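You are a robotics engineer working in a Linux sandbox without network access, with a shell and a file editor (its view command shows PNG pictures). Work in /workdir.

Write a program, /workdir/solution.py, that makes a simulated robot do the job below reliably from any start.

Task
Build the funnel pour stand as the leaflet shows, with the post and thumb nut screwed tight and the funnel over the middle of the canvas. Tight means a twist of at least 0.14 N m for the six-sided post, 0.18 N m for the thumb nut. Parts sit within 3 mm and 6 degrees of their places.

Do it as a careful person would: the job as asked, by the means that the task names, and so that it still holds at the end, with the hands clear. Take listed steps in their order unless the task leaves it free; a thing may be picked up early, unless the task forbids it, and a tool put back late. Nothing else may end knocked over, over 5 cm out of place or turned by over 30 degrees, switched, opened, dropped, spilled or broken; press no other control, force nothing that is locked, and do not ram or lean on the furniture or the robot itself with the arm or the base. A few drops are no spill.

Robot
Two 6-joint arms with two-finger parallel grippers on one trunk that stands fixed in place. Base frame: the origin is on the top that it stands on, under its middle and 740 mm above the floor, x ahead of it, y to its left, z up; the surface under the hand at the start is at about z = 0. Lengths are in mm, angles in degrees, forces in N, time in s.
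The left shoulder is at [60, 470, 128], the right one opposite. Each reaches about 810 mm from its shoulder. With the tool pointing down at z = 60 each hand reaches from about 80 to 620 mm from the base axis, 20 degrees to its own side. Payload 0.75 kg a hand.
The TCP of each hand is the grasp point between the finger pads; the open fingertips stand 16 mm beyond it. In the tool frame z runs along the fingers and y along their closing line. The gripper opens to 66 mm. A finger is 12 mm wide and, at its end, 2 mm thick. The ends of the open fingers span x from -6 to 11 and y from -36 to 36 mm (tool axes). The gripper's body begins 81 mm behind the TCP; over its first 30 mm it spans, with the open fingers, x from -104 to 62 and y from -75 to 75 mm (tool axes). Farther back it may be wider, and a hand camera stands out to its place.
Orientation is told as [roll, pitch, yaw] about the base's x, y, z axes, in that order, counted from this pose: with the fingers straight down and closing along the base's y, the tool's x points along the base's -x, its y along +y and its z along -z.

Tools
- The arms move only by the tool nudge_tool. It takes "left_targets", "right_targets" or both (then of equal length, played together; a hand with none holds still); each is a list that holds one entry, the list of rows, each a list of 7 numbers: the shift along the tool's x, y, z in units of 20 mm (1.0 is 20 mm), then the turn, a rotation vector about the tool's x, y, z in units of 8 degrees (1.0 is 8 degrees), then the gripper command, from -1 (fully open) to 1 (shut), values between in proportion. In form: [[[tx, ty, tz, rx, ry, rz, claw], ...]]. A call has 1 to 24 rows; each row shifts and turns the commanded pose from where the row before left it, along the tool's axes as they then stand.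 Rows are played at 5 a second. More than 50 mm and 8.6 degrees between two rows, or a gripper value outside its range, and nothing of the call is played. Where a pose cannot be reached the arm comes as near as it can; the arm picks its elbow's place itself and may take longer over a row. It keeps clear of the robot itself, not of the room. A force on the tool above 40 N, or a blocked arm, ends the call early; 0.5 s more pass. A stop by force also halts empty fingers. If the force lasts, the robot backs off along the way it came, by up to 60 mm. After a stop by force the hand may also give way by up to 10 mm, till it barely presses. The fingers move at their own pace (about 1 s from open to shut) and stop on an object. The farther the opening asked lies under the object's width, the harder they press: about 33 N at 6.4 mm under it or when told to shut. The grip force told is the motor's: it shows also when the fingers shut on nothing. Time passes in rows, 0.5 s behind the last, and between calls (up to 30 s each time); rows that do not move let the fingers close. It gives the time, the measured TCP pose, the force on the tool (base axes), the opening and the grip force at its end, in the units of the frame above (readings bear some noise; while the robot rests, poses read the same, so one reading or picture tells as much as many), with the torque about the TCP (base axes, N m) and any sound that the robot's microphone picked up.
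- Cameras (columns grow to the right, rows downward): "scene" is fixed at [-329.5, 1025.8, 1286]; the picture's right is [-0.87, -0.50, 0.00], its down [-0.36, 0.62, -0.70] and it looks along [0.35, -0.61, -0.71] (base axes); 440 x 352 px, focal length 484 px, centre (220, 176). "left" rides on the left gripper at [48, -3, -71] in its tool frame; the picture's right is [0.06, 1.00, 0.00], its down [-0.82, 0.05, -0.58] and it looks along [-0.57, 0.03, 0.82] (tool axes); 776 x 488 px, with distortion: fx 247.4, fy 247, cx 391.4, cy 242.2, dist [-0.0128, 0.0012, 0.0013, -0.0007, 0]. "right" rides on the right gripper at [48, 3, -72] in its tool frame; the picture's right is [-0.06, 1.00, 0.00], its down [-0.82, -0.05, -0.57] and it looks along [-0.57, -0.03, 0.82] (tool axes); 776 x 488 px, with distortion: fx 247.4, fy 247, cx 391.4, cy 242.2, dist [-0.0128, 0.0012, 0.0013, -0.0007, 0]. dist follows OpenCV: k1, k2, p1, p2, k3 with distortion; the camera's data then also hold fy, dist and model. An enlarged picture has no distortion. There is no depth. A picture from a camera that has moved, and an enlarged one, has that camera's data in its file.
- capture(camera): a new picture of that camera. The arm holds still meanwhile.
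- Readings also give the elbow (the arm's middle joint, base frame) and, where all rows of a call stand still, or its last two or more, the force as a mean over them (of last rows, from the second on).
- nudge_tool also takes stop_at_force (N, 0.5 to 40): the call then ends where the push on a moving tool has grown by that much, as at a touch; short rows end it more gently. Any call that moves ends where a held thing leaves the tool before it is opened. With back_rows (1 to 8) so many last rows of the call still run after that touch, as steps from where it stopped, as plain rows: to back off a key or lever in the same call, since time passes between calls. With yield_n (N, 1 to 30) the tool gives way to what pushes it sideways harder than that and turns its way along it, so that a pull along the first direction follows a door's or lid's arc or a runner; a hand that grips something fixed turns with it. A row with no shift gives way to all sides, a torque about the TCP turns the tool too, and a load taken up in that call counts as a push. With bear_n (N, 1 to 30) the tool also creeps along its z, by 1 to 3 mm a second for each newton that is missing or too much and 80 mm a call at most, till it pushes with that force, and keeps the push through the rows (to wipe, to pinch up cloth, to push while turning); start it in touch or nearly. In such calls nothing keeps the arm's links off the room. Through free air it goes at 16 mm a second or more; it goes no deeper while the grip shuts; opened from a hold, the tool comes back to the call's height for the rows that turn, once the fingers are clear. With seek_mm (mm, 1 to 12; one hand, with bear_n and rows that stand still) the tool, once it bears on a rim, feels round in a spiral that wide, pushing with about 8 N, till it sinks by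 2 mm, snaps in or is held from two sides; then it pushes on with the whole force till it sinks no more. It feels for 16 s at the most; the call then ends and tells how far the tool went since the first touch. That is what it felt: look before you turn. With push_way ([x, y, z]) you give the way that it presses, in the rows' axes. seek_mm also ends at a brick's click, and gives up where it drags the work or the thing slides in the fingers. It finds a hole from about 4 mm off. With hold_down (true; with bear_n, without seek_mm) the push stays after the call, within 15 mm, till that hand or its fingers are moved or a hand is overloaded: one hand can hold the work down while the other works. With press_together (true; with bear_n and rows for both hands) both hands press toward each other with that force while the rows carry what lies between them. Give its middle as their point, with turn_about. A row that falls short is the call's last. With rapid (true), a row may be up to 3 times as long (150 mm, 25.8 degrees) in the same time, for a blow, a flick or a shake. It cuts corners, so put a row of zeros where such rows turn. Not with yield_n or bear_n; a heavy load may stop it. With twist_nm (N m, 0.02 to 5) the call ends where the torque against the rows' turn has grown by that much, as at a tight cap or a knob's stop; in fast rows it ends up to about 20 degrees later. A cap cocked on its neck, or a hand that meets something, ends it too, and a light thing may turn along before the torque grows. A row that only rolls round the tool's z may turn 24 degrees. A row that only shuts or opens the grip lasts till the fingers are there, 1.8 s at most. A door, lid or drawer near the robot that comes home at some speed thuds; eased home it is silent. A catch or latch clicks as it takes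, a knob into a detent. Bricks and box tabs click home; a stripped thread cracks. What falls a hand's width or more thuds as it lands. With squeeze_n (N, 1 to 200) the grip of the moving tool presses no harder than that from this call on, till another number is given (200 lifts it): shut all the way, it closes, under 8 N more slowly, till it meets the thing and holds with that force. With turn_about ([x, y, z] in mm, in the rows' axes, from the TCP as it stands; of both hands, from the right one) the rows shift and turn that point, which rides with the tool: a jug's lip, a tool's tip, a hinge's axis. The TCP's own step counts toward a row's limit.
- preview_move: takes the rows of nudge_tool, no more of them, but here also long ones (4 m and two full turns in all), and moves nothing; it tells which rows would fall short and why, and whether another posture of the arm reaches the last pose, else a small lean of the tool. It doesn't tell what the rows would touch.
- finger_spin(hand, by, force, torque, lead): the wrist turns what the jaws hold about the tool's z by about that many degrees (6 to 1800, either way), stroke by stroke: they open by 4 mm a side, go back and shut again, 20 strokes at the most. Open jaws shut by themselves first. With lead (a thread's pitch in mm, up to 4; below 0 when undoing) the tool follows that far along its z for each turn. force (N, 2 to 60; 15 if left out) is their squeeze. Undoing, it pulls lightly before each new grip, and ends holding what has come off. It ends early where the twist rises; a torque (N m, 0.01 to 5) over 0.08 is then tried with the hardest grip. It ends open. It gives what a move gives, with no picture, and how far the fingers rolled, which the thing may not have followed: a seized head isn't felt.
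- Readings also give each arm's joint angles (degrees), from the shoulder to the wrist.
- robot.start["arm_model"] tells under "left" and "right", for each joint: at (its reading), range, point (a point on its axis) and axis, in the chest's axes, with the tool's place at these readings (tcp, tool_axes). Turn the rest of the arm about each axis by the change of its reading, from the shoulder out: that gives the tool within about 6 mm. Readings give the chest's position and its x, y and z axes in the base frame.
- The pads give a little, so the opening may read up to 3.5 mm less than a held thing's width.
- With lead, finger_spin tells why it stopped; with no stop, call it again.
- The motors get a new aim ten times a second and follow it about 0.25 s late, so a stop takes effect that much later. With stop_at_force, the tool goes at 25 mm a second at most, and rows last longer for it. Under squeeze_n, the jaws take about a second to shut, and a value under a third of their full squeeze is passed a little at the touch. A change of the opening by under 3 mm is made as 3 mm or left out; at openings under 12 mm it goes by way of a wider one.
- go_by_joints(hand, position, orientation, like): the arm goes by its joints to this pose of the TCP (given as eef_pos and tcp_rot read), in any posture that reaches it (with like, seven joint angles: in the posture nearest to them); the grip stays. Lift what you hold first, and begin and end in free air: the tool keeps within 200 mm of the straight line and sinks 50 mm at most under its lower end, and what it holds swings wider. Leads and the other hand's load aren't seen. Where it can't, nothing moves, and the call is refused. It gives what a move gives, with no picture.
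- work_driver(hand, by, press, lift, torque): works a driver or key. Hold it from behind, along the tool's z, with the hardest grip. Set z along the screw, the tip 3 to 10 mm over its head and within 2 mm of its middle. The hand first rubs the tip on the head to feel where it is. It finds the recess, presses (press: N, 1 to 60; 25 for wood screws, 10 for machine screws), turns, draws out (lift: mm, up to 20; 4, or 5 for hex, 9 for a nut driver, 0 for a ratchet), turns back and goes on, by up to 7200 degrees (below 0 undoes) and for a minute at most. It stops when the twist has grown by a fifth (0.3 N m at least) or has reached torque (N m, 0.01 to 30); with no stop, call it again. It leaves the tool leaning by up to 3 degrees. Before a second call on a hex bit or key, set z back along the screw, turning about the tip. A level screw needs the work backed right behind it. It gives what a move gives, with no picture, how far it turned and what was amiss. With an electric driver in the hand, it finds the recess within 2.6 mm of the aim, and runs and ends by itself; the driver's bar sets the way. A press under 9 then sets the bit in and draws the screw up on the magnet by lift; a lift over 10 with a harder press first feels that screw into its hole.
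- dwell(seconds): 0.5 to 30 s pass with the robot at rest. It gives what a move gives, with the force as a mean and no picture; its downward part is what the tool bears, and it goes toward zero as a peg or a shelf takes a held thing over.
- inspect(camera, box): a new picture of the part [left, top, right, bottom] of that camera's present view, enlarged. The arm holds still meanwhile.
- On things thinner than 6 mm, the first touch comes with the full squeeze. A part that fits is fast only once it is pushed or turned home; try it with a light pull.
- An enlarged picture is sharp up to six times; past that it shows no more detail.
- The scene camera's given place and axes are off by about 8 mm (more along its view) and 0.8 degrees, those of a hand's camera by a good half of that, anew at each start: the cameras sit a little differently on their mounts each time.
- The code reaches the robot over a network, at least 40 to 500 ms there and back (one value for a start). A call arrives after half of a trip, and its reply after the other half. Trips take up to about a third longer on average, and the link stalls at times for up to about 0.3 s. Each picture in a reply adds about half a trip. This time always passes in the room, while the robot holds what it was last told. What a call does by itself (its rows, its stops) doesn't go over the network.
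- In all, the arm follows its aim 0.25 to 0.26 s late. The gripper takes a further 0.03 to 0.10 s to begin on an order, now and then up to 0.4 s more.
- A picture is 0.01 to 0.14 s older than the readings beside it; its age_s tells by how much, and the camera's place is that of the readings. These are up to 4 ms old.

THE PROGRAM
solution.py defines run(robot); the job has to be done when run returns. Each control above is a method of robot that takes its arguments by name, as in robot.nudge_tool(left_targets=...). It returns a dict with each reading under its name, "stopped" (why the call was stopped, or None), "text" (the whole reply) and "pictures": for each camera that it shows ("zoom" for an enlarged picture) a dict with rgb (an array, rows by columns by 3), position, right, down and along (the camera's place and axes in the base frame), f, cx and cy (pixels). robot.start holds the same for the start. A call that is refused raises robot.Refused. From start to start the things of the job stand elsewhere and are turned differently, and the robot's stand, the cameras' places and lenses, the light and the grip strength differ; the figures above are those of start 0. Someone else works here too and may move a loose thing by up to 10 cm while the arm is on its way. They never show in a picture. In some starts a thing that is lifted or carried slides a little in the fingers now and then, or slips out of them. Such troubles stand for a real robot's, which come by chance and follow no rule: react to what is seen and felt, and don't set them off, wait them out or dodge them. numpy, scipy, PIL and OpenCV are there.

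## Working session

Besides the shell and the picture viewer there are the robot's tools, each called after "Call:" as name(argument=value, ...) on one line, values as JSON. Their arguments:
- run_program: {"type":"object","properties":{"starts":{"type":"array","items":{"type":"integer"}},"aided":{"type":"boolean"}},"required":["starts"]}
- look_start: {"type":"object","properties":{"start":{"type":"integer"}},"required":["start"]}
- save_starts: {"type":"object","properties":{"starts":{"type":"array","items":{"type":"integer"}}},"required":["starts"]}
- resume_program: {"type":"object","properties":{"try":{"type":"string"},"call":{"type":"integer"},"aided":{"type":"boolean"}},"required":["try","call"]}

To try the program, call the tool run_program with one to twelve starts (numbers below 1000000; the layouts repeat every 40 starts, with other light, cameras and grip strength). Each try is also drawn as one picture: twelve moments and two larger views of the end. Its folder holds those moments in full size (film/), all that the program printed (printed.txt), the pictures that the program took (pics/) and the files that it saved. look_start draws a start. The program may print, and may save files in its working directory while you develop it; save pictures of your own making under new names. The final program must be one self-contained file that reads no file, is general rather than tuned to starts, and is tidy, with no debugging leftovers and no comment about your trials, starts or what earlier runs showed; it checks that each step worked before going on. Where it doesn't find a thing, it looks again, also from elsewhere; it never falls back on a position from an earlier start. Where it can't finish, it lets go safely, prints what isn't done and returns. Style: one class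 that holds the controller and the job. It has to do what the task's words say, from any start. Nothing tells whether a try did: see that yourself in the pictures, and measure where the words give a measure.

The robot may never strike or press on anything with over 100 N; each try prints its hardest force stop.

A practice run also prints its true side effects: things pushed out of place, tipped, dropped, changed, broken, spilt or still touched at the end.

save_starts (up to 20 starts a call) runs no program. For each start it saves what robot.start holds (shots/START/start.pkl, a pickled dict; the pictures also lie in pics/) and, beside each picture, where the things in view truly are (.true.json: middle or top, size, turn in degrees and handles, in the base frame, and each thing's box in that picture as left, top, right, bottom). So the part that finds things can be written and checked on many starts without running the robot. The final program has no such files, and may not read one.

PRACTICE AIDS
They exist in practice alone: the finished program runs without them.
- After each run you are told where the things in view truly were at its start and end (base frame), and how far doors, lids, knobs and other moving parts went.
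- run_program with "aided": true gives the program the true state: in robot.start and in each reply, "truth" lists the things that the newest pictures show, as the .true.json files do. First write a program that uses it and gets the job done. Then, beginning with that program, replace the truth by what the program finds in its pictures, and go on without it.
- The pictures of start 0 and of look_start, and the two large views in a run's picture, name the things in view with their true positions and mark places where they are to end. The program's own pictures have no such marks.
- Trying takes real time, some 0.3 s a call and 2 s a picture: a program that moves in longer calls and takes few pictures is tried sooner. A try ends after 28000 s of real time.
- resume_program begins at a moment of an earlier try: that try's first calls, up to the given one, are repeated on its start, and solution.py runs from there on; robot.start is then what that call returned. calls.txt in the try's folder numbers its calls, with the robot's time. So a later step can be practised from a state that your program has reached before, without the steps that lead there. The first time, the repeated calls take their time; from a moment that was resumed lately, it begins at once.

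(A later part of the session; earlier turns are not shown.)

```bash
cd /workdir; wc -l src/*; sed -n 1,420p src/m_control.py
```

```text
   236 src/a_geometry.py
   115 src/b_shapes.py
   111 src/c_parts.py
   176 src/d_vision.py
   254 src/e_find.py
   416 src/f_plan.py
   835 src/m_control.py
  2143 total


# ---------------------------------------------------------------- the controller and the job

# How far the nut drags the ring arm along as it comes tight.
NUT_DRAG = 2
PARTS = ["canvas", "funnel", "ring arm", "divider", "nut", "sleeve"] + 4 * ["riser"]
# What a part is put on, the point of that which it aims at, and the part's pose from there in the pan's axes.
SEATS = {"canvas": ("pan", MIDDLE, shift(30 * Z)),
         "post": ("pan", STUD, np.eye(4)),
         "sleeve": ("post", 151 * Z, shift(-83 * Z)),
         "ring arm": ("post", 151 * Z, shift(-33 * Z) @ turn(Z, NUT_DRAG - 90)),
         "nut": ("post", 151 * Z, shift(-13 * Z)),
         "funnel": ("ring arm", 105 * X, shift(-42 * Z)),
         "divider": ("funnel", 74 * Z, shift(-21 * Z))}
# The looks that survey an arm's side: x and y from its board, the hand's yaw and lean, and the distance.
SURVEY = [(0, 0, 0, 0, 420), (-110, -20, 10, -20, 340), (-80, 0, 110, -10, 330), (30, 20, 70, 0, 340),
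          (110, 10, -10, 20, 360), (0, -20, -100, 15, 350), (70, -170, -60, 15, 340), (-40, -230, -120, 20, 350),
          (-20, -240, -10, 5, 340)]
# How far each joint's aim may run ahead of it in a push.
LEAD = np.array([9, 4, 4, 3, 3, 3])
# The twist (N m) that ends a fast stroke, and the reading, the wrist's friction included, at which a thread is tight.
FIRM, TIGHT = 0.22, 0.34


class Setback(Exception):
    """A step went wrong. It may be tried again from a fresh look."""


def check(good, trouble):
    if not good:
        raise Setback(trouble)
    return good


class FunnelStand:
    def __init__(self, robot):
        self.robot = robot
        self.left, self.right = self.arms = [make_arm(robot.start, hand) for hand in ("left", "right")]
        self.fixtures, self.parts, self.pan = [], [], None
        self.cloths, self.balks, self.fallen, self.canvas_laid = np.zeros((0, 3)), [], None, False
        self.note(robot.start)

    # ------------------------------------------------------------ what is where

    def things(self, *but):
        """Everything known on the table, but for these and for what the hands hold."""
        known, but = [*self.fixtures, self.pan, *self.parts], [*but, *(arm.held for arm in self.arms)]
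        return [thing for thing in known if thing and all(thing is not b for b in but)]

    def blockers(self, *but):
        held = [arm.held for arm in self.arms if arm.held and all(arm.held is not b for b in but)]
        return [thing for thing in self.things(*but) if thing.name != "board"] + held

    def scene(self, *but):
        return make_scene(self.things(*but), self.cloths, self.balks)

    def named(self, name):
        return next(thing for thing in [*self.fixtures, self.pan, *self.parts] if thing.name == name)

    def arm_for(self, point):
        return min(self.arms, key=lambda arm: length(arm.shoulder - point))

    def over(self, base):
        """A board or the pan, and the things on it."""
        into, size = inverse(base.pose), base.shape.corners.max(0)
        return [thing for thing in self.things() if (abs(apply(into, middle_of(thing))) < size)[:2].all()]

    def carry(self, base, pose):
        """Takes a board or the pan to have that pose, and the things on it to have gone along."""
        move = pose @ inverse(base.pose)
        for thing in self.over(base):
            thing.pose = pose if thing is base else move @ thing.pose

    # ------------------------------------------------------------ moving

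    def note(self, reply):
        self.reading = reply
        for arm in self.arms:
            arm.q = told_joints(arm, read_pose(reply, arm.hand))
            arm.gap = reply[arm.hand + "_finger_gap"]
            arm.tool = true_tool(arm, arm.q)
            if arm.held:
                arm.held.pose = arm.tool @ arm.grip

    def send(self, arm, moves, **options):
        """Plays the rows; tells why the robot stopped short, if it did."""
        rows = [[*(move[:3] / 20).tolist(), *(move[3:] / 8).tolist(), float(arm.claw)] for move in moves]
        self.note(self.robot.nudge_tool(**{arm.hand + "_targets": [rows]}, **options))
        stopped = self.reading["stopped"]
        if stopped:
            arm.play = -0.3 * joint_slack(arm, arm.q)[0]
        if "left the tool" in str(stopped) or arm.held and arm.gap < arm.width - 8:
            part, arm.held = arm.held, None
            if part:
                self.fallen = part
                part.pose = shift((FLOOR - apply(part.pose, part.skin)[:, 2].min()) * Z) @ part.pose
            raise Setback(f"the {arm.hand} hand lost its hold")
        return stopped

    def follow(self, arm, path, touching=False):
        """Leads the joints through a list of angles, ahead of them by their sag and by the play of their friction."""
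        path = np.vstack([arm.q, path])
        sag, most = joint_slack(arm, path)
        plays = [arm.play]
        for step, limit in zip(np.diff(path, axis=0), most[1:]):
            play, way = np.clip(plays[-1], -limit, limit), np.sign(step)
            plays.append(play + (way * limit - play) * ramp(abs(step), 0, 0.08))
        poses = told_tool(arm, path + plays + sag)
        moves = []
        for move in inverse(poses[:-1]) @ poses[1:]:
            count = 1 + int(max(length(move[:3, 3]) / 48, length(twist_of(move)[3:]) / 8.3))
            parts = np.array([motion(twist_of(move) * k / count) for k in range(count + 1)])
            moves += [twist_of(part) for part in inverse(parts[:-1]) @ parts[1:]]
        for first in range(0, len(moves), 24):
            stopped = self.send(arm, moves[first:first + 24])
            if stopped:
                check(touching, f"the {arm.hand} arm was stopped: {stopped}")
                return
        arm.play = path[-1] + plays[-1] - arm.q
        if not touching:
            sliding = way * (arm.q - path[max(0, len(path) - 4)]) > 0.1
            arm.play = np.where(sliding, way * limit, np.clip(arm.play, -limit, limit))

    def glide(self, arm, goal, stride=12, touching=False):
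        """Moves the tool in a straight line, by about that many mm a row."""
        move = twist_of(inverse(arm.tool) @ goal)
        count = 2 + int(max(length(move[:3]) / stride, length(move[3:]) / min(stride, 6)))
        path = joints_for(arm, np.array([between(arm.tool, goal, (k + 1) / count) for k in range(count)]))
        check(abs(np.diff([arm.q, *path], axis=0)).max() < 40 and leeway(arm, path[-1]) > -4, "a pose is out of reach")
        self.follow(arm, path, touching)

    def settle(self, arm, goal, within=0.8):
        for _ in range(4):
            if length(twist_of(inverse(arm.tool) @ goal) * [1, 1, 0.5, 0.8, 0.8, 0.5]) < within:
                break
            self.glide(arm, goal)
            check(length((arm.tool - goal)[:3, 3]) < 14, f"something is in the {arm.hand} hand's way")

    def sweep(self, arm, corners):
        """Moves the joints together, from one set of angles to the next."""
        path, pace = [arm.q], (18, 5) if arm.held else (30, 6.5)
        for corner in corners:
            poses = told_tool(arm, np.linspace(path[-1], corner, 21))
            moves = np.array([twist_of(move) for move in inverse(poses[:-1]) @ poses[1:]])
            count = 1 + int(20 * (length(moves.reshape(-1, 2, 3)) / pace).max())
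            path += [*np.linspace(path[-1], corner, count + 1)[1:], corner]
        self.follow(arm, path[1:])

    def travel(self, arm, goal):
        """Goes to a pose in free air by a way that is clear, the other arm having made room."""
        for other in self.arms:
            if other is not arm:
                self.park(other)
        arm.parked = False
        self.sweep(arm, check(route(arm, self.scene(), goal), "there is no free way"))

    def park(self, arm):
        if not arm.parked:
            self.sweep(arm, check(route(arm, self.scene(), park_pose(arm)), "there is no free way"))
            arm.parked = True

    def set_gap(self, arm, gap, squeeze=200):
        if arm.claw != 1 - gap / 33:
            arm.claw = 1 - gap / 33
            self.send(arm, np.zeros((2, 6)), squeeze_n=squeeze)

    def back_off(self, arm, by=45):
        """Draws the hand back along its fingers, as far as the arm reaches."""
        self.glide(arm, within_reach(arm, arm.tool @ shift(-by * Z), 0), 8)

    def release(self, arm, gap):
        """Lets go, to that opening or as much wider as there is room for, and draws back."""
        arm.held = None
        self.glide(arm, arm.tool)
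        self.set_gap(arm, widest_gap(self.scene(), arm.tool, gap))
        self.back_off(arm)

    def roll(self, arm, degrees, **options):
        """Turns the wrist alone; tells why it stopped short, if it did."""
        count = int(np.clip(abs(degrees) / 5, 1, 24))
        return self.send(arm, count * [np.r_[0, 0, 0, 0, 0, degrees / count]], **options)

    # ------------------------------------------------------------ looking

    def look(self, arm, thing=None, below=0):
        """The hand's picture and, if a thing is given, an enlarged one of it, or of its hub and so much under that."""
        self.note(self.robot.dwell(seconds=0.5))
        views = [make_view(self.robot.capture(camera=arm.hand)["pictures"][arm.hand], arm, self.reading)]
        if thing:
            corners = thing.shape.corners[length(thing.shape.corners[:, :2]) < (35 if below else np.inf)]
            margins = np.vstack([14 * STAR, 12 * STAR - below * Z])
            pixels = project(views[0], apply(thing.pose, corners)[:, None] + margins).reshape(-1, 2)
            box = np.clip([pixels.min(0), pixels.max(0)], 0, views[0].size).round().astype(int)
            if 8 < np.ptp(box, axis=0).min() and np.ptp(box, axis=0).max() < 420:
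                reply = self.robot.inspect(camera=arm.hand, box=box.ravel().tolist())
                views.append(make_view(reply["pictures"]["zoom"], arm, self.reading))
        return views

    def look_round(self, point, distance, count, thing=None):
        """Pictures of a place from several sides."""
        arm, views = self.arm_for(point), []
        marks = apply(thing.pose, RIM) if thing and thing.name == "canvas" and thing.built else point + 12 * STAR
        for _ in range(count):
            eyes = [view.eye for view in views]
            self.travel(arm, plan_sight(arm, self.scene(), self.blockers(thing), marks, distance, eyes))
            self.set_gap(arm, OPEN)
            views += self.look(arm, thing)
        return views

    def scan(self, arm):
        """Looks over the arm's side of the table, and learns the arm's errors from the board that lies there."""
        board, views = make_thing("board", shift((330, arm.side * 265, 0))), []
        set_errors(arm, np.zeros(18))
        arm.parked = False
        for x, y, yaw, lean, distance in SURVEY:
            tool = sight(arm, board.pose[:3, 3] + (x, arm.side * y, 0), arm.side * yaw, lean, distance)
            self.sweep(arm, [joints_for(arm, within_reach(arm, tool))])
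            views += self.look(arm)
            arm.tint = find_tint(views)
            if len(views) == 1:
                board.pose = find_flat("board", views, [], [(180, 500), sorted(arm.side * np.array([100, 450]))])
            calibrate([arm], [board], views, (40, 30, 20, 10, 6) if len(views) < 5 else (15, 6))
            self.note(self.reading)
        self.sweep(arm, [joints_for(arm, park_pose(arm))])
        return board, views

    def survey(self):
        """Finds out how the arms truly stand, and where everything is."""
        self.fixtures, self.parts, self.pan = [], [], None
        self.park(self.left)
        (funnel_board, views), (riser_board, more) = self.scan(self.right), self.scan(self.left)
        views, boards = views + more, [funnel_board, riser_board]
        centre = (funnel_board.pose + riser_board.pose)[:2, 3] / 2
        tray = make_thing("tray", find_flat("tray", views, [], centre[:, None] + [(-150, 120), (-70, 70)]))
        calibrate(self.arms, [*boards, tray], views, (25, 15, 10, 6, 4, 3, 2, 1.5, 1.5))
        self.note(self.reading)
        check(min(support(mark, views, [])[0] for mark in (*boards, tray)) > 0.45, "a board or the pan isn't found")
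        near = best_views(views, middle_of(tray), [])
        self.pan = make_thing("pan", max(tray.pose @ turn(Z, steps(0, 270, 90)),
                                         key=lambda pose: support(make_thing("pegs", pose), near, [])[0]))
        self.pan_yaw = heading(self.pan.pose[:3, 0])
        leaflets = [make_thing("leaflet", shift([*centre + (270, y), 0])) for y in steps(-60, 60, 30)]
        for leaflet in leaflets:
            fit(leaflet, views, [], FLAT, 25)
        leaflet = max(leaflets, key=lambda leaflet: sum(support(leaflet, views, [])))
        self.fixtures = [*boards, leaflet, make_thing("block", riser_board.pose @ shift((-40, 0, 6))),
                         make_thing("holder", funnel_board.pose @ shift((75, 60, 6))),
                         make_thing("peg", funnel_board.pose @ shift((90, -22, 6))),
                         make_thing("peg", funnel_board.pose @ shift((90, -80, 6)))]
        self.cloths = find_cloths(views)
        homes = [riser_board if name in ("riser", "canvas") else funnel_board for name in PARTS]
        loose = [make_thing(name, home.pose @ shift(-300 * Z), SEATS.get(name)) for name, home in zip(PARTS, homes)]
        self.parts = [*loose, make_thing("post", self.fixtures[-1].pose, SEATS["post"])]
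        for part, home in zip(loose, homes):
            own = [view for view in views if view.arm is self.arm_for(middle_of(home))]
            if not self.detect(part, own, middle_of(home), 220, 0.3):
                self.search(part)

    def detect(self, part, views, point, radius, least=0.42, poses=()):
        """Looks for the part in these views, within that radius of the point; tells whether it is found."""
        blockers, scene, area = self.blockers(part), self.scene(), point[:2, None] + [-radius, radius]
        masks = blockers + [make_thing("cover", self.pan.pose)] * (part.name in ("riser", "canvas", "post"))
        wide = radius > 50
        seated = wide and part.seat and self.named(part.seat[0]).built
        if seated:
            poses = [*poses, best_turn(part, self.entry_of(part), views, blockers)]
        levels = [0] + [48] * any(other.name == "canvas" and other.built for other in self.parts)
        levels += [140] if seated and part.name == "divider" else []
        spots = [spot for level in levels
                 for spot in likely_spots(part.name, views, masks, area, level, 3 if wide else 1)]
        found = find(part.name, views, blockers, scene, spots, poses)
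        if not (found and found.score[0] > least) and wide and part.name in ("riser", "post"):
            spots = grid(*(steps(low, high, 2.5) for low, high in area), [0]).reshape(-1, 3)
            spots[:, 2], least = ground(scene, spots), 0.5
            found = find(part.name, views, blockers, scene, [], traced_poses(part.name, views, blockers, spots))
        if found and (found.score[0] > least or merit(found) > 1.5):
            part.pose = tidied(found)
            return True
        return False

    def search(self, part):
        """Looks for a part that isn't where it was: first near there, then all over the table."""
        part.built = False
        last = np.clip(middle_of(part), (180, -420, 15), (430, 420, 15))
        others = grid((200, 400), (-380, -130, 130, 380), [15]).reshape(-1, 3)
        for point in [last, *others[length(others - last).argsort()]]:
            if self.detect(part, self.look_round(point, 280, 3), point, 190):
                return
        raise Setback(f"the {part.name} isn't to be found")

    def study(self, part):
        """Measures a part's pose from two sides, and follows up any neighbour that has moved."""
        for _ in range(3):
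            views = self.look_round(middle_of(part), 130 + 1.3 * part.shape.radius, 2, part)
            if length(middle_of(part)[:2] - self.pan.pose[:2, 3]) < 120:
                self.track_pan(views)
            if self.detect(part, views, middle_of(part), 25, poses=[part.pose]):
                break
            if not self.detect(part, views, middle_of(part), 130):
                self.search(part)
        else:
            raise Setback(f"the {part.name} can't be made out")
        for other in self.parts:
            if other is not part and not other.built and gone(other, views, self.blockers(other)):
                last = middle_of(other)
                if not self.detect(other, views, last, 130, poses=[other.pose]):
                    self.detect(other, self.look_round(last, 280, 2), last, 130, poses=[other.pose])

    def gauge(self, *parts):
        """Measures built parts finely against the pan, in one look from above, taking them to be level."""
        views = self.look_round(middle_of(parts[0]), 130 + 1.3 * parts[0].shape.radius, 1, parts[0])
        steady = self.track_pan(views)
        for part in parts:
            level = shift([*part.pose[:2, 3], self.seat_of(part)[2, 3]]) @ turn(Z, heading(part.pose[:3, 0]))
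            pale, blockers, spread = part.name == "canvas", self.blockers(part), (1.5, 1.5, 0.5, 0.1, 0.1, 1.5)
            seen = refit(make_thing(part.name, level), views, blockers, spread, 0 if pale else 7)
            if pale:
                traced = refit(make_thing("canvas", traced_canvas(level, views[0])), views, blockers, spread)
                seen = traced if traced.score[0] > seen.score[0] + 0.03 else seen
            if steady and seen.score[0] > (0.57 if pale else 0.45):
                part.pose = seen.pose
            else:
                self.study(part)

    def track_pan(self, views):
        """Fits the pan to these views; tells whether they bear it out."""
        level = make_thing("pan", shift(self.pan.pose[:3, 3] * [1, 1, 0]) @ turn(Z, heading(self.pan.pose[:3, 0])))
        seen = refit(level, views, self.blockers(self.pan), (2.5, 2.5, 1, 0.15, 0.15, 1), 25)
        if merit(seen) > 1.15:
            self.carry(self.pan, seen.pose)
        return merit(seen) > 1.15

    def track_base(self, part, views):
        """Fits the pan, and what the part is to be put on, to these views."""
        base, found = self.named(part.seat[0]), self.track_pan(views)
        if base is not self.pan:
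            fixed = base.name == "post"
            spread = (0.7, 0.7, 0.3, 0.1, 0.1, 1) if fixed else (2, 2, 0.3, 0.2, 0.2, 1.5)
            seen = refit(base, views, self.blockers(base), spread, 0 if fixed else 7)
            found = seen.score[0] > 0.4 or found and fixed
            base.pose = seen.pose if seen.score[0] > 0.4 else base.pose
        check(found, f"the {base.name} has moved")

    def study_pan(self):
        """Finds the pan anew, and follows the boards beside it."""
        for count in (1, 2, 3):
            views = self.look_round(middle_of(self.pan), 250 + 30 * count, count, self.pan)
            if not self.track_pan(views):
                pose = find_flat("tray", views, self.blockers(self.pan), self.pan.pose[:2, 3:] + [-120, 120])
                self.carry(self.pan, pose @ turn(Z, 90 * round(heading((inverse(pose) @ self.pan.pose)[:3, 0]) / 90)))
                if not self.track_pan(views):
                    continue
            for board in self.fixtures[:2]:
                seen = refit(board, views, self.blockers(), (2, 2, 0.01, 0.01, 0.01, 1), 15)
                if seen.score[0] > 0.5 and length(twist_of(inverse(board.pose) @ seen.pose)) > 2:
                    self.carry(board, seen.pose)
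            return
        raise Setback("the pan isn't to be found")

    def confirm(self, arm, part):
        """A last look, from just before the grasp, that the part is still there."""
        self.set_gap(arm, OPEN)
        views = self.look(arm, part)
        if part.built:
            self.track_pan(views)
        seen = refit(part, views[-1:], self.blockers(part), (2, 2, 0.2, 0.3, 0.3, 2))
        check(seen.score[0] > 0.42, f"the {part.name} has moved")
        part.pose = seen.pose

    def measure_grip(self, arm, views):
        """Finds how the part sits in the fingers; tells whether the views show it."""
        part, blockers = arm.held, self.blockers(arm.held)
        best, most, sway = None, 0.35, min(18, 700 / part.shape.radius)
        spread, lead = (2, 0.5, 2, 1.5, sway / 2.5, 3), 0.03
        if part.name == "canvas":
            spread, lead = (2.5, 0.7, 2.5, 0.7, 2, 0.7), 0.1
        spins = {"post": (0, 20, -20), "ring arm": (0, 7, -7), "divider": (0, 7, -7)}.get(part.name, [0])
        slips = grid((0, 7, -7), (0, sway, -sway, 2 * sway, -2 * sway), spins).reshape(-1, 3)
        for slide, tilt, spin in sorted(slips, key=length):
            guess = make_thing(part.name, arm.tool @ shift(slide * Z) @ turn(Y, tilt) @ arm.grip @ turn(Z, spin))
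            seek(guess, views, blockers, spread, arm.tool @ shift(9 * Z))
            score = support(guess, views, blockers)[0]
            if score > most:
                best, most = guess, score + lead
            if most > 0.7:
                break
        if best:
            part.pose, arm.grip = best.pose, inverse(arm.tool) @ best.pose
        return bool(best)

    # ------------------------------------------------------------ handling

    def take_hold(self, arm, part, width, squeeze=200):
        self.set_gap(arm, 0, squeeze)
        check(abs(arm.gap - width) < 6, f"the fingers missed the {part.name}")
        arm.held, arm.grip, arm.width, arm.source = part, inverse(arm.tool) @ part.pose, arm.gap, arm.tool
        part.built, part.facing = False, None

    def lift(self, arm, least=22):
        """Raises the held part straight up, till it is clear of whatever it stood on or in."""
        skin, points = apply(arm.held.pose, arm.held.skin), self.scene().points
        top = points[cKDTree(skin[:, :2]).query(points[:, :2])[0] < 5, 2].max(initial=0)
        rise = np.clip(top + 10 - skin[:, 2].min(), least, 100)
        self.glide(arm, within_reach(arm, shift(rise * Z) @ arm.tool, 0), 6)

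    def pick(self, arm, part, grasp):
        grip = GRIPS[part.name]
        self.travel(arm, part.pose @ grasp @ BACK)
        self.confirm(arm, part)
        self.set_gap(arm, grip.wide)
        self.settle(arm, part.pose @ grasp @ shift(-25 * Z), 1.2)
        self.glide(arm, part.pose @ grasp, 6)
        self.settle(arm, part.pose @ grasp, 1.5)
        self.take_hold(arm, part, grip.width, grip.squeeze)
        self.lift(arm)

    def seat_of(self, part):
        """Where the part belongs, given how the things under it stand."""
        base, point, pose = part.seat
```

```bash
cd /workdir; sed -n 420,835p src/m_control.py
```

```text
        base, point, pose = part.seat
        return frame(self.pan.pose[:3, :3], apply(self.named(base).pose, point)) @ pose

    def entry_of(self, part):
        """Where the part comes to rest when it is put on: on its seat, or at the start of its thread."""
        return self.seat_of(part) @ shift((THREADS[part.name].travel if part.name in THREADS else 0) * Z)

    def feel_down(self, arm, goal, level):
        """Sinks in short steps, the wrist steering the part's foot; tells if it got to that level over the goal."""
        heights = 7 * [np.inf] + [(arm.tool - goal)[2, 3]]
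        while heights[-1] > level and heights[-8 if heights[-1] > level + 7 else -6] - heights[-1] > 1.5:
            wrist = apply(arm.tool, -arm.links[2] * Z)
            foot = arm.held.pose[:3, 3] - wrist
            miss = ((goal - arm.tool) @ arm.grip)[:3, 3] * [0.6, 0.6, 0]
            self.glide(arm, shift(wrist - 1.5 * Z) @ swing(foot, foot + miss) @ shift(-wrist) @ arm.tool)
            heights.append((arm.tool - goal)[2, 3])
        return heights[-1] <= level

    def lower(self, arm, goal, mouth):
        """Lowers what the hand holds through the mouth of its seat and home; tells whether it went."""
        def height():
            return (arm.tool - goal)[2, 3]

        self.settle(arm, shift((mouth + 14) * Z) @ goal, 1.5)
        self.glide(arm, shift((mouth + 8) * Z) @ goal, 3)
        for _ in range(3):
            level = height() if self.feel_down(arm, goal, mouth - 4) else -3
            while level > -3 and height() < level + 5:
                level = min(level, height()) - 12 if height() > 14 else -3
                self.glide(arm, shift(level * Z) @ goal, 3, touching=True)
            if height() < min(4.5, mouth / 2):
                return True
            if arm.held.name not in ("riser", "post", "sleeve", "ring arm"):
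                break
            before = height()
            self.send(arm, np.zeros((3, 6)), bear_n=6, seek_mm=3, push_way=(-arm.tool[2, :3]).tolist())
            miss = (arm.tool - goal)[:3, 3] * [1, 1, 0]
            if height() > before - 1.5 or length(miss) > 5:
                break
            goal = shift(miss) @ goal
        return False

    def insert(self, arm, part, place):
        """Brings the held part over its seat, takes aim there and lowers it, a little aside if it doesn't go."""
        grip = GRIPS[part.name]
        for aside in [0 * X, 0 * X, *turn(Z, heading(place[:3, 0]) + np.array([0, 180, 60, 240, 120, 300]))[:, :3, 0]]:
            hover = shift((grip.mouth + 18) * Z) @ tool_at_seat(place, arm.grip, self.entry_of(part), grip.period)
            if length(twist_of(inverse(arm.tool) @ hover)) > 20:
                self.travel(arm, hover)
            self.settle(arm, hover, 3)
            views = self.look(arm, part, 30)
            check(self.measure_grip(arm, views[-1:]), f"the {part.name} can't be made out in the fingers")
            self.track_base(part, views)
            goal = shift(aside) @ tool_at_seat(place, arm.grip, self.entry_of(part), grip.period)
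            cost = strain(arm, goal) + crowding(self.scene(), grip.wide, goal)
            check(cost < np.inf, f"the {part.name} is held askew")
            if self.lower(arm, goal, grip.mouth):
                return
            self.glide(arm, shift((goal[2, 3] + grip.mouth + 12 - arm.tool[2, 3]) * Z) @ arm.tool, 5)
        raise Setback(f"the {part.name} won't go on")

    def set_down(self, arm, rest, place):
        """Leaves the held part at a resting pose on the table."""
        part, grip = arm.held, GRIPS[arm.held.name]
        self.travel(arm, shift(20 * Z) @ tool_at_seat(place, arm.grip, rest, grip.period))
        self.measure_grip(arm, self.look(arm, part)[-1:])
        self.glide(arm, shift(-2 * Z) @ tool_at_seat(place, arm.grip, rest, grip.period), 3, touching=True)
        self.release(arm, grip.wide)

    def take_stance(self, plan, within):
        arm = check(plan, "there is no room for the hand").arm
        self.travel(arm, plan.tool @ BACK)
        self.set_gap(arm, plan.gap)
        self.settle(arm, plan.tool @ shift(-20 * Z), 1.2)
        self.glide(arm, plan.tool, 6)
        self.settle(arm, plan.tool, within)

    def shove(self, plan, pinch, dip=0):
        """Pushes something, or pinches it with that force and draws it along; tells how the hand moved.

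        With a dip, the fingers first feel that much deeper for the ground.
        The joints are soft, so their aim runs ahead of them till they follow.
        """
        self.take_stance(plan, 1.5)
        arm, goal = plan.arm, plan.move @ plan.tool
        if dip:
            self.glide(arm, shift(-dip * Z) @ plan.tool, 3, touching=True)
        elif pinch:
            goal = shift((arm.tool - goal)[2, 3] * Z) @ goal
        if pinch:
            self.set_gap(arm, 0, pinch)
        start, way = arm.tool, (goal - arm.tool)[:2, 3]
        target, aim = joints_for(arm, goal), None
        for _ in range(14):
            rest = dot((goal - arm.tool)[:2, 3], unit(way))
            if rest < 0.15 + length(way) / 25 or not pinch and (arm.tool - goal)[2, 3] > 7:
                break
            if aim is None:
                aim = joints_for(arm, shift(2 * (dip or (goal - arm.tool)[2, 3]) * Z) @ arm.tool)
            share = min(0.8, 22 / rest, 1 / abs((target - arm.q) / LEAD).max())
            ahead = arm.q + np.clip(aim - arm.q + (target - arm.q) * share, -LEAD, LEAD)
            self.follow(arm, np.linspace(aim, ahead, 5), touching=True)
            check(arm.gap > 1, f"the {arm.hand} hand lost its hold")
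            aim = None if self.reading["stopped"] else ahead
        return shift((arm.tool - start)[:3, 3] * [1, 1, 0])

    def free_hands(self):
        """Sets down what the hands hold, near by or else where it came from, and draws them back."""
        for arm in self.arms:
            if arm.held:
                self.lift(arm, 0)
                aside = arm.held.name in GRIPS and plan_put_aside(arm, self.scene())
                if aside:
                    self.set_down(arm, *aside)
                    continue
                self.travel(arm, within_reach(arm, shift(60 * Z) @ arm.source, 0))
                self.glide(arm, arm.source, 3, touching=True)
            if not arm.parked:
                self.release(arm, min(arm.gap + 20, OPEN))

    def recover(self):
        """After a setback: frees the hands, and makes sure of the pan, of a part that fell and of the canvas."""
        self.free_hands()
        if self.pan:
            self.study_pan()
        if self.pan and self.pan.built:
            canvas, fallen = self.named("canvas"), self.fallen
            if fallen and self.canvas_laid:
                self.gauge(canvas)
            if fallen:
                self.study(fallen)
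            self.fallen = None
            self.place_pan(30)
            if self.canvas_laid and (fallen or not canvas.built):
                self.install_canvas(1.2)

    # ------------------------------------------------------------ the steps of the job

    def place_pan(self, slack=8):
        """Slides the pan to where both arms can work on it."""
        for _ in range(9):
            goal = plan_pan_place(self.left, self.right, self.pan, self.things(*self.over(self.pan)), self.pan_yaw)
            way = length(twist_of(inverse(self.pan.pose) @ goal) * [1, 1, 0, 0, 0, 2])
            if way < slack:
                break
            plan = plan_drag(self.arms, self.scene(self.pan), self.pan, between(self.pan.pose, goal, min(1, 90 / way)))
            self.carry(self.pan, self.shove(plan, 200, 3) @ self.pan.pose)
            self.release(plan.arm, plan.gap)
            self.study_pan()
        self.pan.built = True

    def on_seat(self, part):
        """Whether the part sits where it belongs; a threaded one anywhere along its thread."""
        miss = inverse(self.seat_of(part)) @ part.pose
        high = 2 + (THREADS[part.name].travel + GRIPS[part.name].mouth / 2 if part.name in THREADS else 1.5)
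        turned = abs(wrap(heading(miss[:3, 0]), 90)) if part.name == "divider" else 0
        return length(miss[:2, 3]) < 6 and -9 < miss[2, 3] < high and angle(miss[:3, 2], Z) < 7 and turned < 4

    def install(self, part):
        """Moves a part onto its seat, by way of a new grasp if need be."""
        for _ in range(6):
            self.study(part)
            part.built = self.on_seat(part)
            if part.built:
                return
            seat = self.entry_of(part)
            plan = check(plan_move(self.arms, self.scene(part), part, seat), f"the {part.name} can't be grasped")
            part.pose = plan.pose
            self.pick(plan.arm, part, plan.grasp)
            if plan.seat is not seat:
                self.set_down(plan.arm, plan.seat, plan.place)
                continue
            self.insert(plan.arm, part, plan.place)
            if part.name in THREADS and lean_of(plan.arm.tool) < 4:
                self.roll(plan.arm, 140 - plan.arm.q[5], twist_nm=FIRM)
            self.release(plan.arm, GRIPS[part.name].wide)
        raise Setback(f"the {part.name} doesn't stay on its seat")

    def install_riser(self, pin):
        """Puts on the pin the riser that is easiest to get at."""
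        def room(riser):
            return self.scene(riser).tree.query(middle_of(riser) + 15 * Z)[0]

        loose = [part for part in self.parts if part.name == "riser" and not part.built]
        riser = max(loose, key=lambda riser: room(riser) + 1000 * (riser.seat is not None))
        riser.seat = "pan", pin, np.eye(4)
        self.install(riser)

    def move_canvas(self, canvas):
        """Pinches the canvas at an edge, and lays it on the risers, its far edge first."""
        props = props_under(self.scene(canvas), canvas)
        plans = (plan_canvas(arm, self.scene(canvas), canvas.pose, props, self.seat_of(canvas)) for arm in self.arms)
        plan = check(len(props) and next(filter(None, plans), None), "the canvas can't be grasped")
        arm, (_, tilt) = plan.arm, plan.pick
        self.travel(arm, shift(-4 * Z) @ canvas_stances(canvas.pose, plan.grasp, props, tilt)[0] @ BACK)
        self.confirm(arm, canvas)
        under, holding = canvas_stances(canvas.pose, plan.grasp, props, tilt)
        self.settle(arm, shift(-4 * Z) @ under @ shift(-35 * Z), 1.5)
        self.glide(arm, shift(-4 * Z) @ under, 6)
        self.glide(arm, between(under, holding, 0.5), 4, touching=True)
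        self.take_hold(arm, canvas, 17)
        arm.grip = inverse(plan.grasp)
        self.glide(arm, shift(25 * Z) @ holding, 5)
        arm.width = arm.gap

        spin, tilt = inverse(self.seat_of(canvas)) @ plan.place[0], plan.place[1]

        def stances():
            seat = self.seat_of(canvas)
            short = shift(-8 * unit((seat @ spin @ plan.grasp)[:3, 2]))
            return canvas_stances(short @ seat @ spin, inverse(arm.grip), riser_tops(short @ seat), tilt, True)

        self.travel(arm, shift(22 * Z) @ stances()[1])
        views = self.look(arm)
        self.measure_grip(arm, views)
        under, holding = stances()
        self.settle(arm, shift(10 * Z) @ holding, 1.2)
        self.glide(arm, holding, 3, touching=True)
        arm.held = None
        self.set_gap(arm, OPEN)
        self.glide(arm, under, 3)
        self.glide(arm, shift(-5 * Z) @ under, 3)
        self.back_off(arm)
        canvas.pose, canvas.built = self.seat_of(canvas), True

    def install_canvas(self, slack=0.8):
        """Lays the canvas on the risers, if it isn't there, and centres it."""
        canvas = self.named("canvas")
        for _ in range(4):
            if not canvas.built:
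                self.study(canvas)
            if self.on_risers(canvas) and self.centre_canvas(canvas, slack):
                self.canvas_laid = True
                return
            self.move_canvas(canvas)
        raise Setback("the canvas doesn't stay on the risers")

    def on_risers(self, canvas):
        miss = inverse(self.seat_of(canvas)) @ canvas.pose
        canvas.built = length(miss[:2, 3]) < 30 and abs(miss[2, 3]) < 4 and abs(wrap(heading(miss[:3, 0]), 180)) < 25
        return canvas.built

    def centre_canvas(self, canvas, slack):
        """Nudges the canvas till it is centred and square; tells whether it is still on the risers.

        A push that fell short is made that much longer the next time.
        """
        beyond, side = np.zeros(4), None
        for attempt in range(12):
            self.gauge(canvas)
            if not self.on_risers(canvas):
                return False
            seat = self.seat_of(canvas)
            canvas.pose = canvas.pose @ turn(Z, 180 * round(heading((inverse(seat) @ canvas.pose)[:3, 0]) / 180))
            miss, gaps = twist_of(inverse(seat) @ canvas.pose), standing_out(canvas.pose, seat)
            if length(miss[:2]) < slack + attempt / 8 and abs(miss[5]) < 2:
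                return True
            if side is not None:
                beyond[side] += np.clip(0.8 * gaps[side].mean(), -2, 2)
            side = gaps.max(1).argmax()
            plan = plan_push(self.arms, self.scene(canvas), seat @ SIDES[side], gaps[side].max() + 6, beyond[side])
            if not plan and length(miss[:2]) < 3 and abs(miss[5]) < 5:
                return True
            self.shove(plan, 0)
            canvas.pose = shift(gaps[side].mean() * unit(plan.move[:3, 3])) @ canvas.pose
            self.release(plan.arm, plan.gap)
        raise Setback("the canvas won't come to its place")

    def snug(self, arm):
        """Turns the wrist on in small steps till it bears the twist of a tight part; tells if it came near that."""
        start, twists_felt = arm.q[5], [0]
        while twists_felt[-1] < TIGHT and arm.q[5] < start + 25 and len(twists_felt) < 20:
            self.send(arm, np.outer([1, 0, 0, 0], [0, 0, 0, 0, 0, 0.8 + 5 * (TIGHT - twists_felt[-1])]))
            twists_felt.append(-dot(self.reading[arm.hand + "_wrist_torque"], arm.tool[:3, 2]))
        return max(twists_felt) > TIGHT - 0.04

    def tighten(self, part):
        """Screws a part down stroke by stroke till it is tight. The fingers open while they still bear the twist.

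        A grip beside the axis swings the hand round it, so the next grip is taken midway along that swing.
        """
        thread, grip, home = THREADS[part.name], GRIPS[part.name], self.seat_of(part)[:3, 3]
        above, near = np.clip(part.pose[2, 3] - home[2], 0, thread.travel), part.facing is not None
        arm = min(self.arms, key=lambda arm: length(arm.shoulder - home) - 25 * (arm is self.right))

        def stance(facing):
            return shift(home + above * Z) @ turn(Z, facing) @ grip.plain

        facings = (part.facing if near else heading(part.pose[:3, 0])) + np.arange(0, 360, thread.flats)
        facing = facings[abs(joints_for(arm, stance(facings))[:, 5] + 125).argmin()]
        self.travel(arm, within_reach(arm, shift(25 * Z) @ stance(facing), 0))
        self.confirm(arm, part)
        self.set_gap(arm, 48)
        home[:2] = middle_of(part)[:2]
        for _ in range(int(2 * 360 * thread.travel / thread.pitch / thread.stroke)):
            self.settle(arm, stance(facing))
            self.set_gap(arm, 0)
            check(abs(arm.gap - grip.width) < 6, f"the fingers missed the {part.name}")
            start, wound = arm.tool, arm.q[5]
            tight = (near or self.roll(arm, thread.stroke, twist_nm=FIRM)) and self.snug(arm)
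            home[:2], facing, near = (start + arm.tool)[:2, 3] / 2, heading(-arm.tool[:3, 0]), False
            self.set_gap(arm, 48)
            if tight:
                part.pose, part.facing = shift(self.seat_of(part)[:3, 3]) @ turn(Z, facing), facing
                self.release(arm, 48)
                return
            above = max(above - (arm.q[5] - wound) / 360 * thread.pitch, 0)
            self.glide(arm, shift(5 * Z) @ arm.tool)
            self.roll(arm, -thread.flats * round((arm.q[5] + 125) / thread.flats))
            facing = heading(-arm.tool[:3, 0])
        raise Setback(f"the {part.name} doesn't come tight")

    def screw_on(self, part):
        self.install(part)
        self.tighten(part)
        self.study(part)
        check(abs((part.pose - self.seat_of(part))[2, 3]) < 3, f"the {part.name} isn't down")

    def ring_offset(self):
        """By how much the ring, or the funnel in it, is turned anticlockwise from over the canvas's middle."""
        ring, funnel, canvas = map(self.named, ("ring arm", "funnel", "canvas"))
        self.gauge(ring, *[funnel] * funnel.built)
        foot = self.seat_of(ring)[:3, 3]
        centre = funnel.pose[:3, 3] - ring.pose[:3, 3] if funnel.built else ring.pose[:3, 0]
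        return wrap(heading(centre) - heading((canvas.pose + self.seat_of(canvas))[:3, 3] / 2 - foot))

    def turn_ring(self, aim, slack):
        """Turns the ring arm till its ring, or the funnel in it, lies that far anticlockwise of the canvas's middle.

        Each turn allows for the last one's miss. A long anticlockwise turn loosens the threads, so it is followed up.
        """
        ring, nut, beyond, aimed = self.named("ring arm"), self.named("nut"), 0, False
        riders = [thing for thing in map(self.named, ("ring arm", "funnel", "divider")) if thing.built]
        for attempt in range(14):
            offset = self.ring_offset() - aim
            if abs(offset) < slack + attempt / 20:
                return
            beyond += aimed * np.clip(0.8 * offset, -1.5, 1.5)
            aimed = -5 < offset < 20
            move = turn_about(ring.pose[:3, 3], Z, -np.clip(offset + beyond, -20, 20))
            plan = plan_ring_turn(self.arms, self.scene(*riders), ring.pose, 20 if len(riders) > 1 else 2, move)
            self.shove(plan, 15)
            for rider in riders:
                rider.pose = move @ rider.pose
            self.release(plan.arm, plan.gap)
            if offset < -5 and nut.built:
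                self.tighten(nut)
        raise Setback("the ring arm won't come to its place")

    def install_ring(self):
        """Puts the ring arm on and aligns it, allowing for how far the nut will drag it along."""
        self.install(self.named("ring arm"))
        self.turn_ring(NUT_DRAG, 2.5)

    def shift_divider(self, divider, way):
        """Shifts the divider within its play in the funnel, by closing the fingers where its knob belongs."""
        plan = plan_knob_pinch(self.arm_for(middle_of(divider)), self.scene(divider), divider.pose, way)
        self.take_stance(plan, 0.6)
        self.set_gap(plan.arm, 0, 15)
        self.set_gap(plan.arm, plan.gap)
        self.back_off(plan.arm)

    def look_over(self):
        """A last check of what can shift, and the mending of it."""
        divider = self.named("divider")
        self.install_canvas(1.6)
        for slack in steps(2, 3, 0.2):
            self.turn_ring(0, 1)
            self.install(divider)
            self.gauge(divider)
            way = (apply(self.pan.pose, MIDDLE) - divider.pose[:3, 3]) * [1, 1, 0]
            if length(way) < slack:
                return
            self.shift_divider(divider, way)
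        raise Setback("the divider won't come to its place")

    def withdraw(self):
        check(not any(arm.held for arm in self.arms), "a hand isn't free")
        for arm in self.arms:
            self.park(arm)

    def persist(self, step, mend):
        """Tries a step several times, mending things in between; tells whether it succeeded."""
        for attempt in range(8):
            try:
                if attempt:
                    mend()
                step()
                self.balks = []
                return True
            except (Setback, self.robot.Refused, ValueError) as trouble:
                print("Setback:", trouble)
                self.balks += [arm.tool for arm in self.arms if not arm.parked]
        return False

    def build(self):
        part = self.named
        todo = [("finding the parts", self.survey), ("placing the pan", self.place_pan),
                *((f"riser {k + 1}", lambda k=k: self.install_riser(PINS[k])) for k in range(4)),
                ("the canvas", self.install_canvas),
                ("the post", lambda: self.screw_on(part("post"))),
                ("the sleeve", lambda: self.install(part("sleeve"))),
                ("the ring arm", self.install_ring),
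                ("the thumb nut", lambda: self.screw_on(part("nut"))),
                ("the ring arm's turn", lambda: self.turn_ring(0, 0.7)),
                ("the funnel", lambda: self.install(part("funnel"))),
                ("the divider", lambda: self.install(part("divider"))),
                ("the last check", self.look_over)]
        while todo and self.persist(todo[0][1], self.recover):
            todo.pop(0)
        self.persist(self.withdraw, self.free_hands)
        print("Not done: " + ", ".join(what for what, _ in todo) if todo else "The stand is built.")


def run(robot):
    FunnelStand(robot).build()
```

```bash
cd /workdir; cat dev/tail.py; ls runs/051_start334/pics | grep png | sed 's/.png//' | sort -n | tr '\n' ' ' | tail -c 1500
```

```text
# ================================================================ development harness
import pickle, time, sys, os, traceback, glob, resource
np.set_printoptions(precision=1, suppress=True, linewidth=200)
_out = open(os.environ.get('OUT', 'out.txt'), 'a')
_J = Record(job=None, depth=0)
def log(*a):
    print('#%-4d' % (_J.job.robot.n if _J.job and _J.job.robot else 0) + '  ' * _J.depth, *a, file=_out, flush=True)
def _strip(rep, n):
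    rep = dict(rep); pics = rep.get('pictures') or {}
    if n:
        for v in pics.values(): os.makedirs('p', exist_ok=True); cv2.imwrite('p/%d.png' % n, v['rgb'])
    rep['pictures'] = {k: {**v, 'rgb': None} for k, v in pics.items()}; return rep
SNAPPED = ['track_pan', 'measure_grip', 'detect', 'confirm', 'pick', 'shove', 'insert', 'tighten', 'move_canvas', 'travel']
def read_calls(run):
    f = open(glob.glob('/workdir/runs/%s/calls.pkl' % run)[0], 'rb')
    try:
        while 1: yield pickle.load(f)
    except (EOFError, pickle.UnpicklingError): pass
class Halt(BaseException): pass
class Recorder:
    def __init__(s, robot):
        s.r = robot; s.n = 0; s.Refused = robot.Refused; s.start = robot.start
        s.f = open('calls.pkl', 'wb'); pickle.dump((0, 'start', {}, _strip(s.start, 0)), s.f)
    def __getattr__(s, name):
        def call(**kw):
            s.n += 1
            try: rep = getattr(s.r, name)(**kw)
            except s.r.Refused as e:
                log('REFUSED', name, e); s.n -= REFUSED_UNCOUNTED; raise
            pickle.dump((s.n, name, kw, _strip(rep, s.n if name in ('capture', 'inspect') else 0)), s.f); s.f.flush()
            if rep.get('stopped'): log('STOP', rep['stopped'][:90], *[l[-24:] for l in rep['text'].splitlines() if 'first touch' in l])
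            if 'sound' in rep.get('text', '').lower(): log('SOUND', [l for l in rep['text'].splitlines() if 'sound' in l.lower()])
            return rep
        return call
REFUSED_UNCOUNTED = 0
def _pose(T): return '%s t%.0f h%.0f' % (T[:3, 3], angle(T[:3, 2], Z), heading(T[:3, 0]))
def _tool(T): return '%s lean %.0f>%.0f' % (T[:3, 3], lean_of(T), heading(T[:3, 2]))
def _show(x):
    if isinstance(x, Record): return getattr(x, 'hand', None) or getattr(x, 'name', '')
    return '%.1f' % x if isinstance(x, (int, float)) else ''
def _force(arm): return 'F%s gap %.1f' % (np.array(_J.job.reading[arm.hand + '_contact_force']), arm.gap)
def _wrap(name, after=None, enter=True):
    owner = FunnelStand if hasattr(FunnelStand, name) else None
    fn = getattr(owner, name) if owner else globals()[name]
    def call(*a, **k):
        b = a[1:] if owner else a; t = time.process_time()
        if enter: log(name, *filter(None, map(_show, b)))
        _J.depth += enter
        try: r = fn(*a, **k)
        finally: _J.depth -= enter
        if after:
            m = after(r, *b, **k); t = time.process_time() - t
            if m: log('=' if enter else name, m, '(%.0fs)' % t if t > 3 and not enter else '')
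        return r
    setattr(owner, name, call) if owner else globals().__setitem__(name, call)
_support = support
def support(*a):
    _J.last = _support(*a); return _J.last
_wrap('survey', lambda r: ' | '.join('%s %s' % (t.name, _pose(t.pose)) for t in [_J.job.pan] + _J.job.fixtures[:3]) + ' errors %s' % [a.errors[:6] for a in _J.job.arms])
for _n in ('place_pan', 'install', 'install_canvas', 'move_canvas', 'tighten', 'search', 'recover', 'set_down', 'insert'): _wrap(_n)
_wrap('find', lambda r, name, *a: '%s %s' % (name, '%s %.2f/%.2f' % (_pose(r.pose), *r.score) if r else None), False)
_wrap('refit', lambda r, *a: setattr(_J, 'refit', r), False)
_wrap('track_pan', lambda r, v: '%s %s %.2f/%.2f' % (r, _pose(_J.job.pan.pose), *_J.refit.score), False)
_wrap('confirm', lambda r, arm, p: '%s %.2f' % (_pose(p.pose), _J.refit.score[0]), False)
_wrap('measure_grip', lambda r, arm, v: 'in tool %s axis %s h%.0f %.2f' % (arm.grip[:3, 3], 100 * arm.grip[:3, 2], heading(arm.grip[:3, 0]), _support(arm.held, v, _J.job.blockers(arm.held))[0]), False)
_wrap('take_hold', lambda r, arm, p, *a: '%s in tool %s h%.0f %s' % (p.name, arm.grip[:3, 3], heading(arm.grip[:3, 0]), _force(arm)), False)
_wrap('plan_move', lambda r, arms, sc, t, seat: r and '%s %.1f pick %s place %s %s' % (r.arm.hand, r.cost, _tool(t.pose @ r.grasp), _tool(r.place), '' if r.seat is seat else 'REST') or 'NONE', False)
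_wrap('plan_canvas', lambda r, *a: r and '%.1f pick %s tilt %d place %s tilt %d' % (r.cost, _tool(r.pick[0] @ r.grasp), r.pick[1], _tool(r.place[0] @ r.grasp), r.place[1]) or 'NONE', False)
_wrap('plan_pan_place', lambda r, *a: _pose(r), False)
_wrap('shove', lambda r, plan, *a: '%s from %s by %s got %s' % (plan.arm.hand, _tool(plan.tool), (plan.move @ plan.tool - plan.tool)[:3, 3], r[:3, 3]))
_wrap('take_stance', lambda r, plan, w: w < 1 and '%s at %s miss %s' % (plan.arm.hand, _tool(plan.tool), (plan.arm.tool - plan.tool)[:3, 3]), False)
_wrap('lower', lambda r, arm, goal, mouth: '%s miss %s %s' % (r, arm.tool[:3, 3] - goal[:3, 3], _force(arm)), False)
_wrap('feel_down', lambda r, arm, goal, level: '%s foot %s' % (r, ((arm.tool - goal) @ arm.grip)[:3, 3]), False)
_wrap('track_base', lambda r, p, v: p.seat[0] != 'pan' and '%s %.2f' % (_pose(_J.job.named(p.seat[0]).pose), _J.refit.score[0]), False)
_wrap('on_seat', lambda r, p: '%s %s' % (r, twist_of(inverse(_J.job.seat_of(p)) @ p.pose)[:3]), False)
_wrap('ring_offset', lambda r: '%.2f' % r, False)
_wrap('gauge', lambda r, *ps: ' | '.join('%s %s' % (p.name, twist_of(inverse(_J.job.seat_of(p)) @ p.pose)[[0, 1, 2, 5]]) for p in ps) + ' %.2f' % _J.refit.score[0], False)
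_wrap('snug', lambda r, arm: '%s q5 %.0f T %.2f %s' % (r, arm.q[5], -dot(_J.job.reading[arm.hand + '_wrist_torque'], arm.tool[:3, 2]), _force(arm)), False)
_wrap('gone', lambda r, t, *a: r and t.name, False)
_wrap('route', lambda r, arm, sc, goal: r is None and 'NONE %s -> %s' % (_tool(arm.tool), _tool(goal)), False)
_init = Setback.__init__
Setback.__init__ = lambda s, m: (log('SETBACK', m), _init(s, m))[1]
# ---- snapshots
import io
_IDS = {id(v): (n, k) for n, kind in KINDS.items() for k, v in vars(kind).items() if v is not None}
class _Rgb(np.ndarray): pass
_make_view = make_view
def make_view(picture, arm, reading):
    v = _make_view(picture, arm, reading); v.rgb = v.rgb.view(_Rgb); v.rgb.call = _J.job.robot.n if _J.job else 0; return v
class _P(pickle.Pickler):
    def persistent_id(s, o):
        if id(o) in _IDS: return ('kind', *_IDS[id(o)])
        if isinstance(o, _Rgb) and hasattr(o, 'call'): return ('rgb', o.call)
        if isinstance(o, Recorder): return ('robot',)
class _U(pickle.Unpickler):
    def persistent_load(s, p):
        if p[0] == 'kind': return getattr(KINDS.get(p[1]), p[2], None)
        if p[0] == 'robot': return None
        rgb = cv2.GaussianBlur(cv2.imread('/workdir/runs/%s/p/%d.png' % (s.run, p[1])), (0, 0), 0.7).view(_Rgb); rgb.call = p[1]; return rgb
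def snap(label, *args):
    if not _J.job.robot or not _J.job.robot.r: return
    b = io.BytesIO(); state = dict(vars(_J.job)); state['reading'] = {k: v for k, v in state['reading'].items() if k != 'pictures'}
    _P(b).dump((state, args))
    with open('snaps.pkl', 'ab') as f: pickle.dump((_J.job.robot.n, label, b.getvalue()), f)
def snaps(run):
    f = open('/workdir/runs/%s/snaps.pkl' % run, 'rb')
    try:
        while 1: yield pickle.load(f)
    except (EOFError, pickle.UnpicklingError): pass
def unsnap(run, data):
    u = _U(io.BytesIO(data)); u.run = run; state, args = u.load(); job = FunnelStand.__new__(FunnelStand); vars(job).update(state); return job, args
def _snapping(name):
    fn = getattr(FunnelStand, name)
    def call(s, *a, **k):
        snap(name, a, k); return fn(s, *a, **k)
    setattr(FunnelStand, name, call)
for _n in SNAPPED: _snapping(_n)
_persist = FunnelStand.persist
def _persist2(s, step, *a):
    _J.step += 1
    if _J.step <= _J.skip: return True
    if _J.step > _J.until: return False
    def again():
        _J.tries[_J.step] = _J.tries.get(_J.step, 0) + 1
        if _J.tries[_J.step] > _J.most: raise Halt()
        log('STEP', _J.step); snap('step', _J.step); return step()
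    return _persist(s, again, *a)
FunnelStand.persist = _persist2
_J.step, _J.skip, _J.until, _J.tries, _J.most = 0, 0, 99, {}, 5
RESUME = None
_J.hook = lambda job: None
def run(robot):
    rec = Recorder(robot); _J.job = None if RESUME else FunnelStand(rec)
    if RESUME:
        _J.job, (step,) = unsnap(RESUME[0], [d for n, label, d in snaps(RESUME[0]) if (n, label) == (RESUME[1], 'step')][-1])
        _J.job.robot, rec.n, _J.skip = rec, RESUME[1], step - 1
    try: _J.hook(_J.job); _J.job.build()
    except Halt: log('HALT'); print('halted in step', _J.step)
    except Exception as e: log(traceback.format_exc()); print('CRASH', repr(e))
    log('END t=%.0f cpu=%.0f mem=%d' % (_J.job.reading['t'], time.process_time(), resource.getrusage(resource.RUSAGE_SELF).ru_maxrss / 1024))
_zoom 534_right 535_zoom 588_right 589_zoom 592_right 593_zoom 596_right 597_zoom 601_right 602_zoom 605_right 606_zoom 617_right 618_zoom 646_right 647_zoom 650_right 651_zoom 654_right 655_zoom 658_right 659_zoom 662_right 663_zoom 674_right 675_zoom 696_right 697_zoom 700_right 701_zoom 704_right 705_zoom 708_right 709_zoom 712_right 713_zoom 717_right 718_zoom 730_right 731_zoom 734_right 735_zoom 738_right 739_zoom 742_right 743_zoom 746_right 747_zoom 750_right 751_zoom 754_right 755_zoom 760_right 761_zoom 772_right 773_zoom 793_right 794_zoom 797_right 798_zoom 803_right 804_zoom 884_right 885_zoom 888_right 889_zoom 892_right 893_zoom 896_right 897_zoom 900_right 901_zoom 906_left 907_zoom 919_left 920_zoom 926_left 927_zoom 932_left 933_zoom 942_right 943_zoom 948_left 949_zoom 952_left 953_zoom 959_right 960_zoom 979_right 980_zoom 987_right 988_zoom 991_right 992_zoom 995_right 996_zoom 1001_right 1002_zoom 1019_right 1020_zoom 1028_right 1029_zoom 1032_right 1033_zoom 1036_right 1037_zoom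 1040_right 1041_zoom 1051_right 1052_zoom 1057_right 1058_zoom 1065_right 1066_zoom 1069_right 1070_zoom 1073_right 1074_zoom 1077_right 1078_zoom 1090_right 1091_zoom 1094_right 1095_zoom 1098_right 1099_zoom 1102_right 1103_zoom 1107_right 1108_zoom 1111_right 1112_zoom 1115_right 1116_zoom 1120_right 1121_zoom 1129_right 1130_zoom 1136_right 1137_zoom 1145_right 1146_zoom 1149_right 1150_zoom 1153_right 1154_zoom 1159_right 1160_zoom 1168_right 1169_zoom 1174_right 1175_zoom 
```

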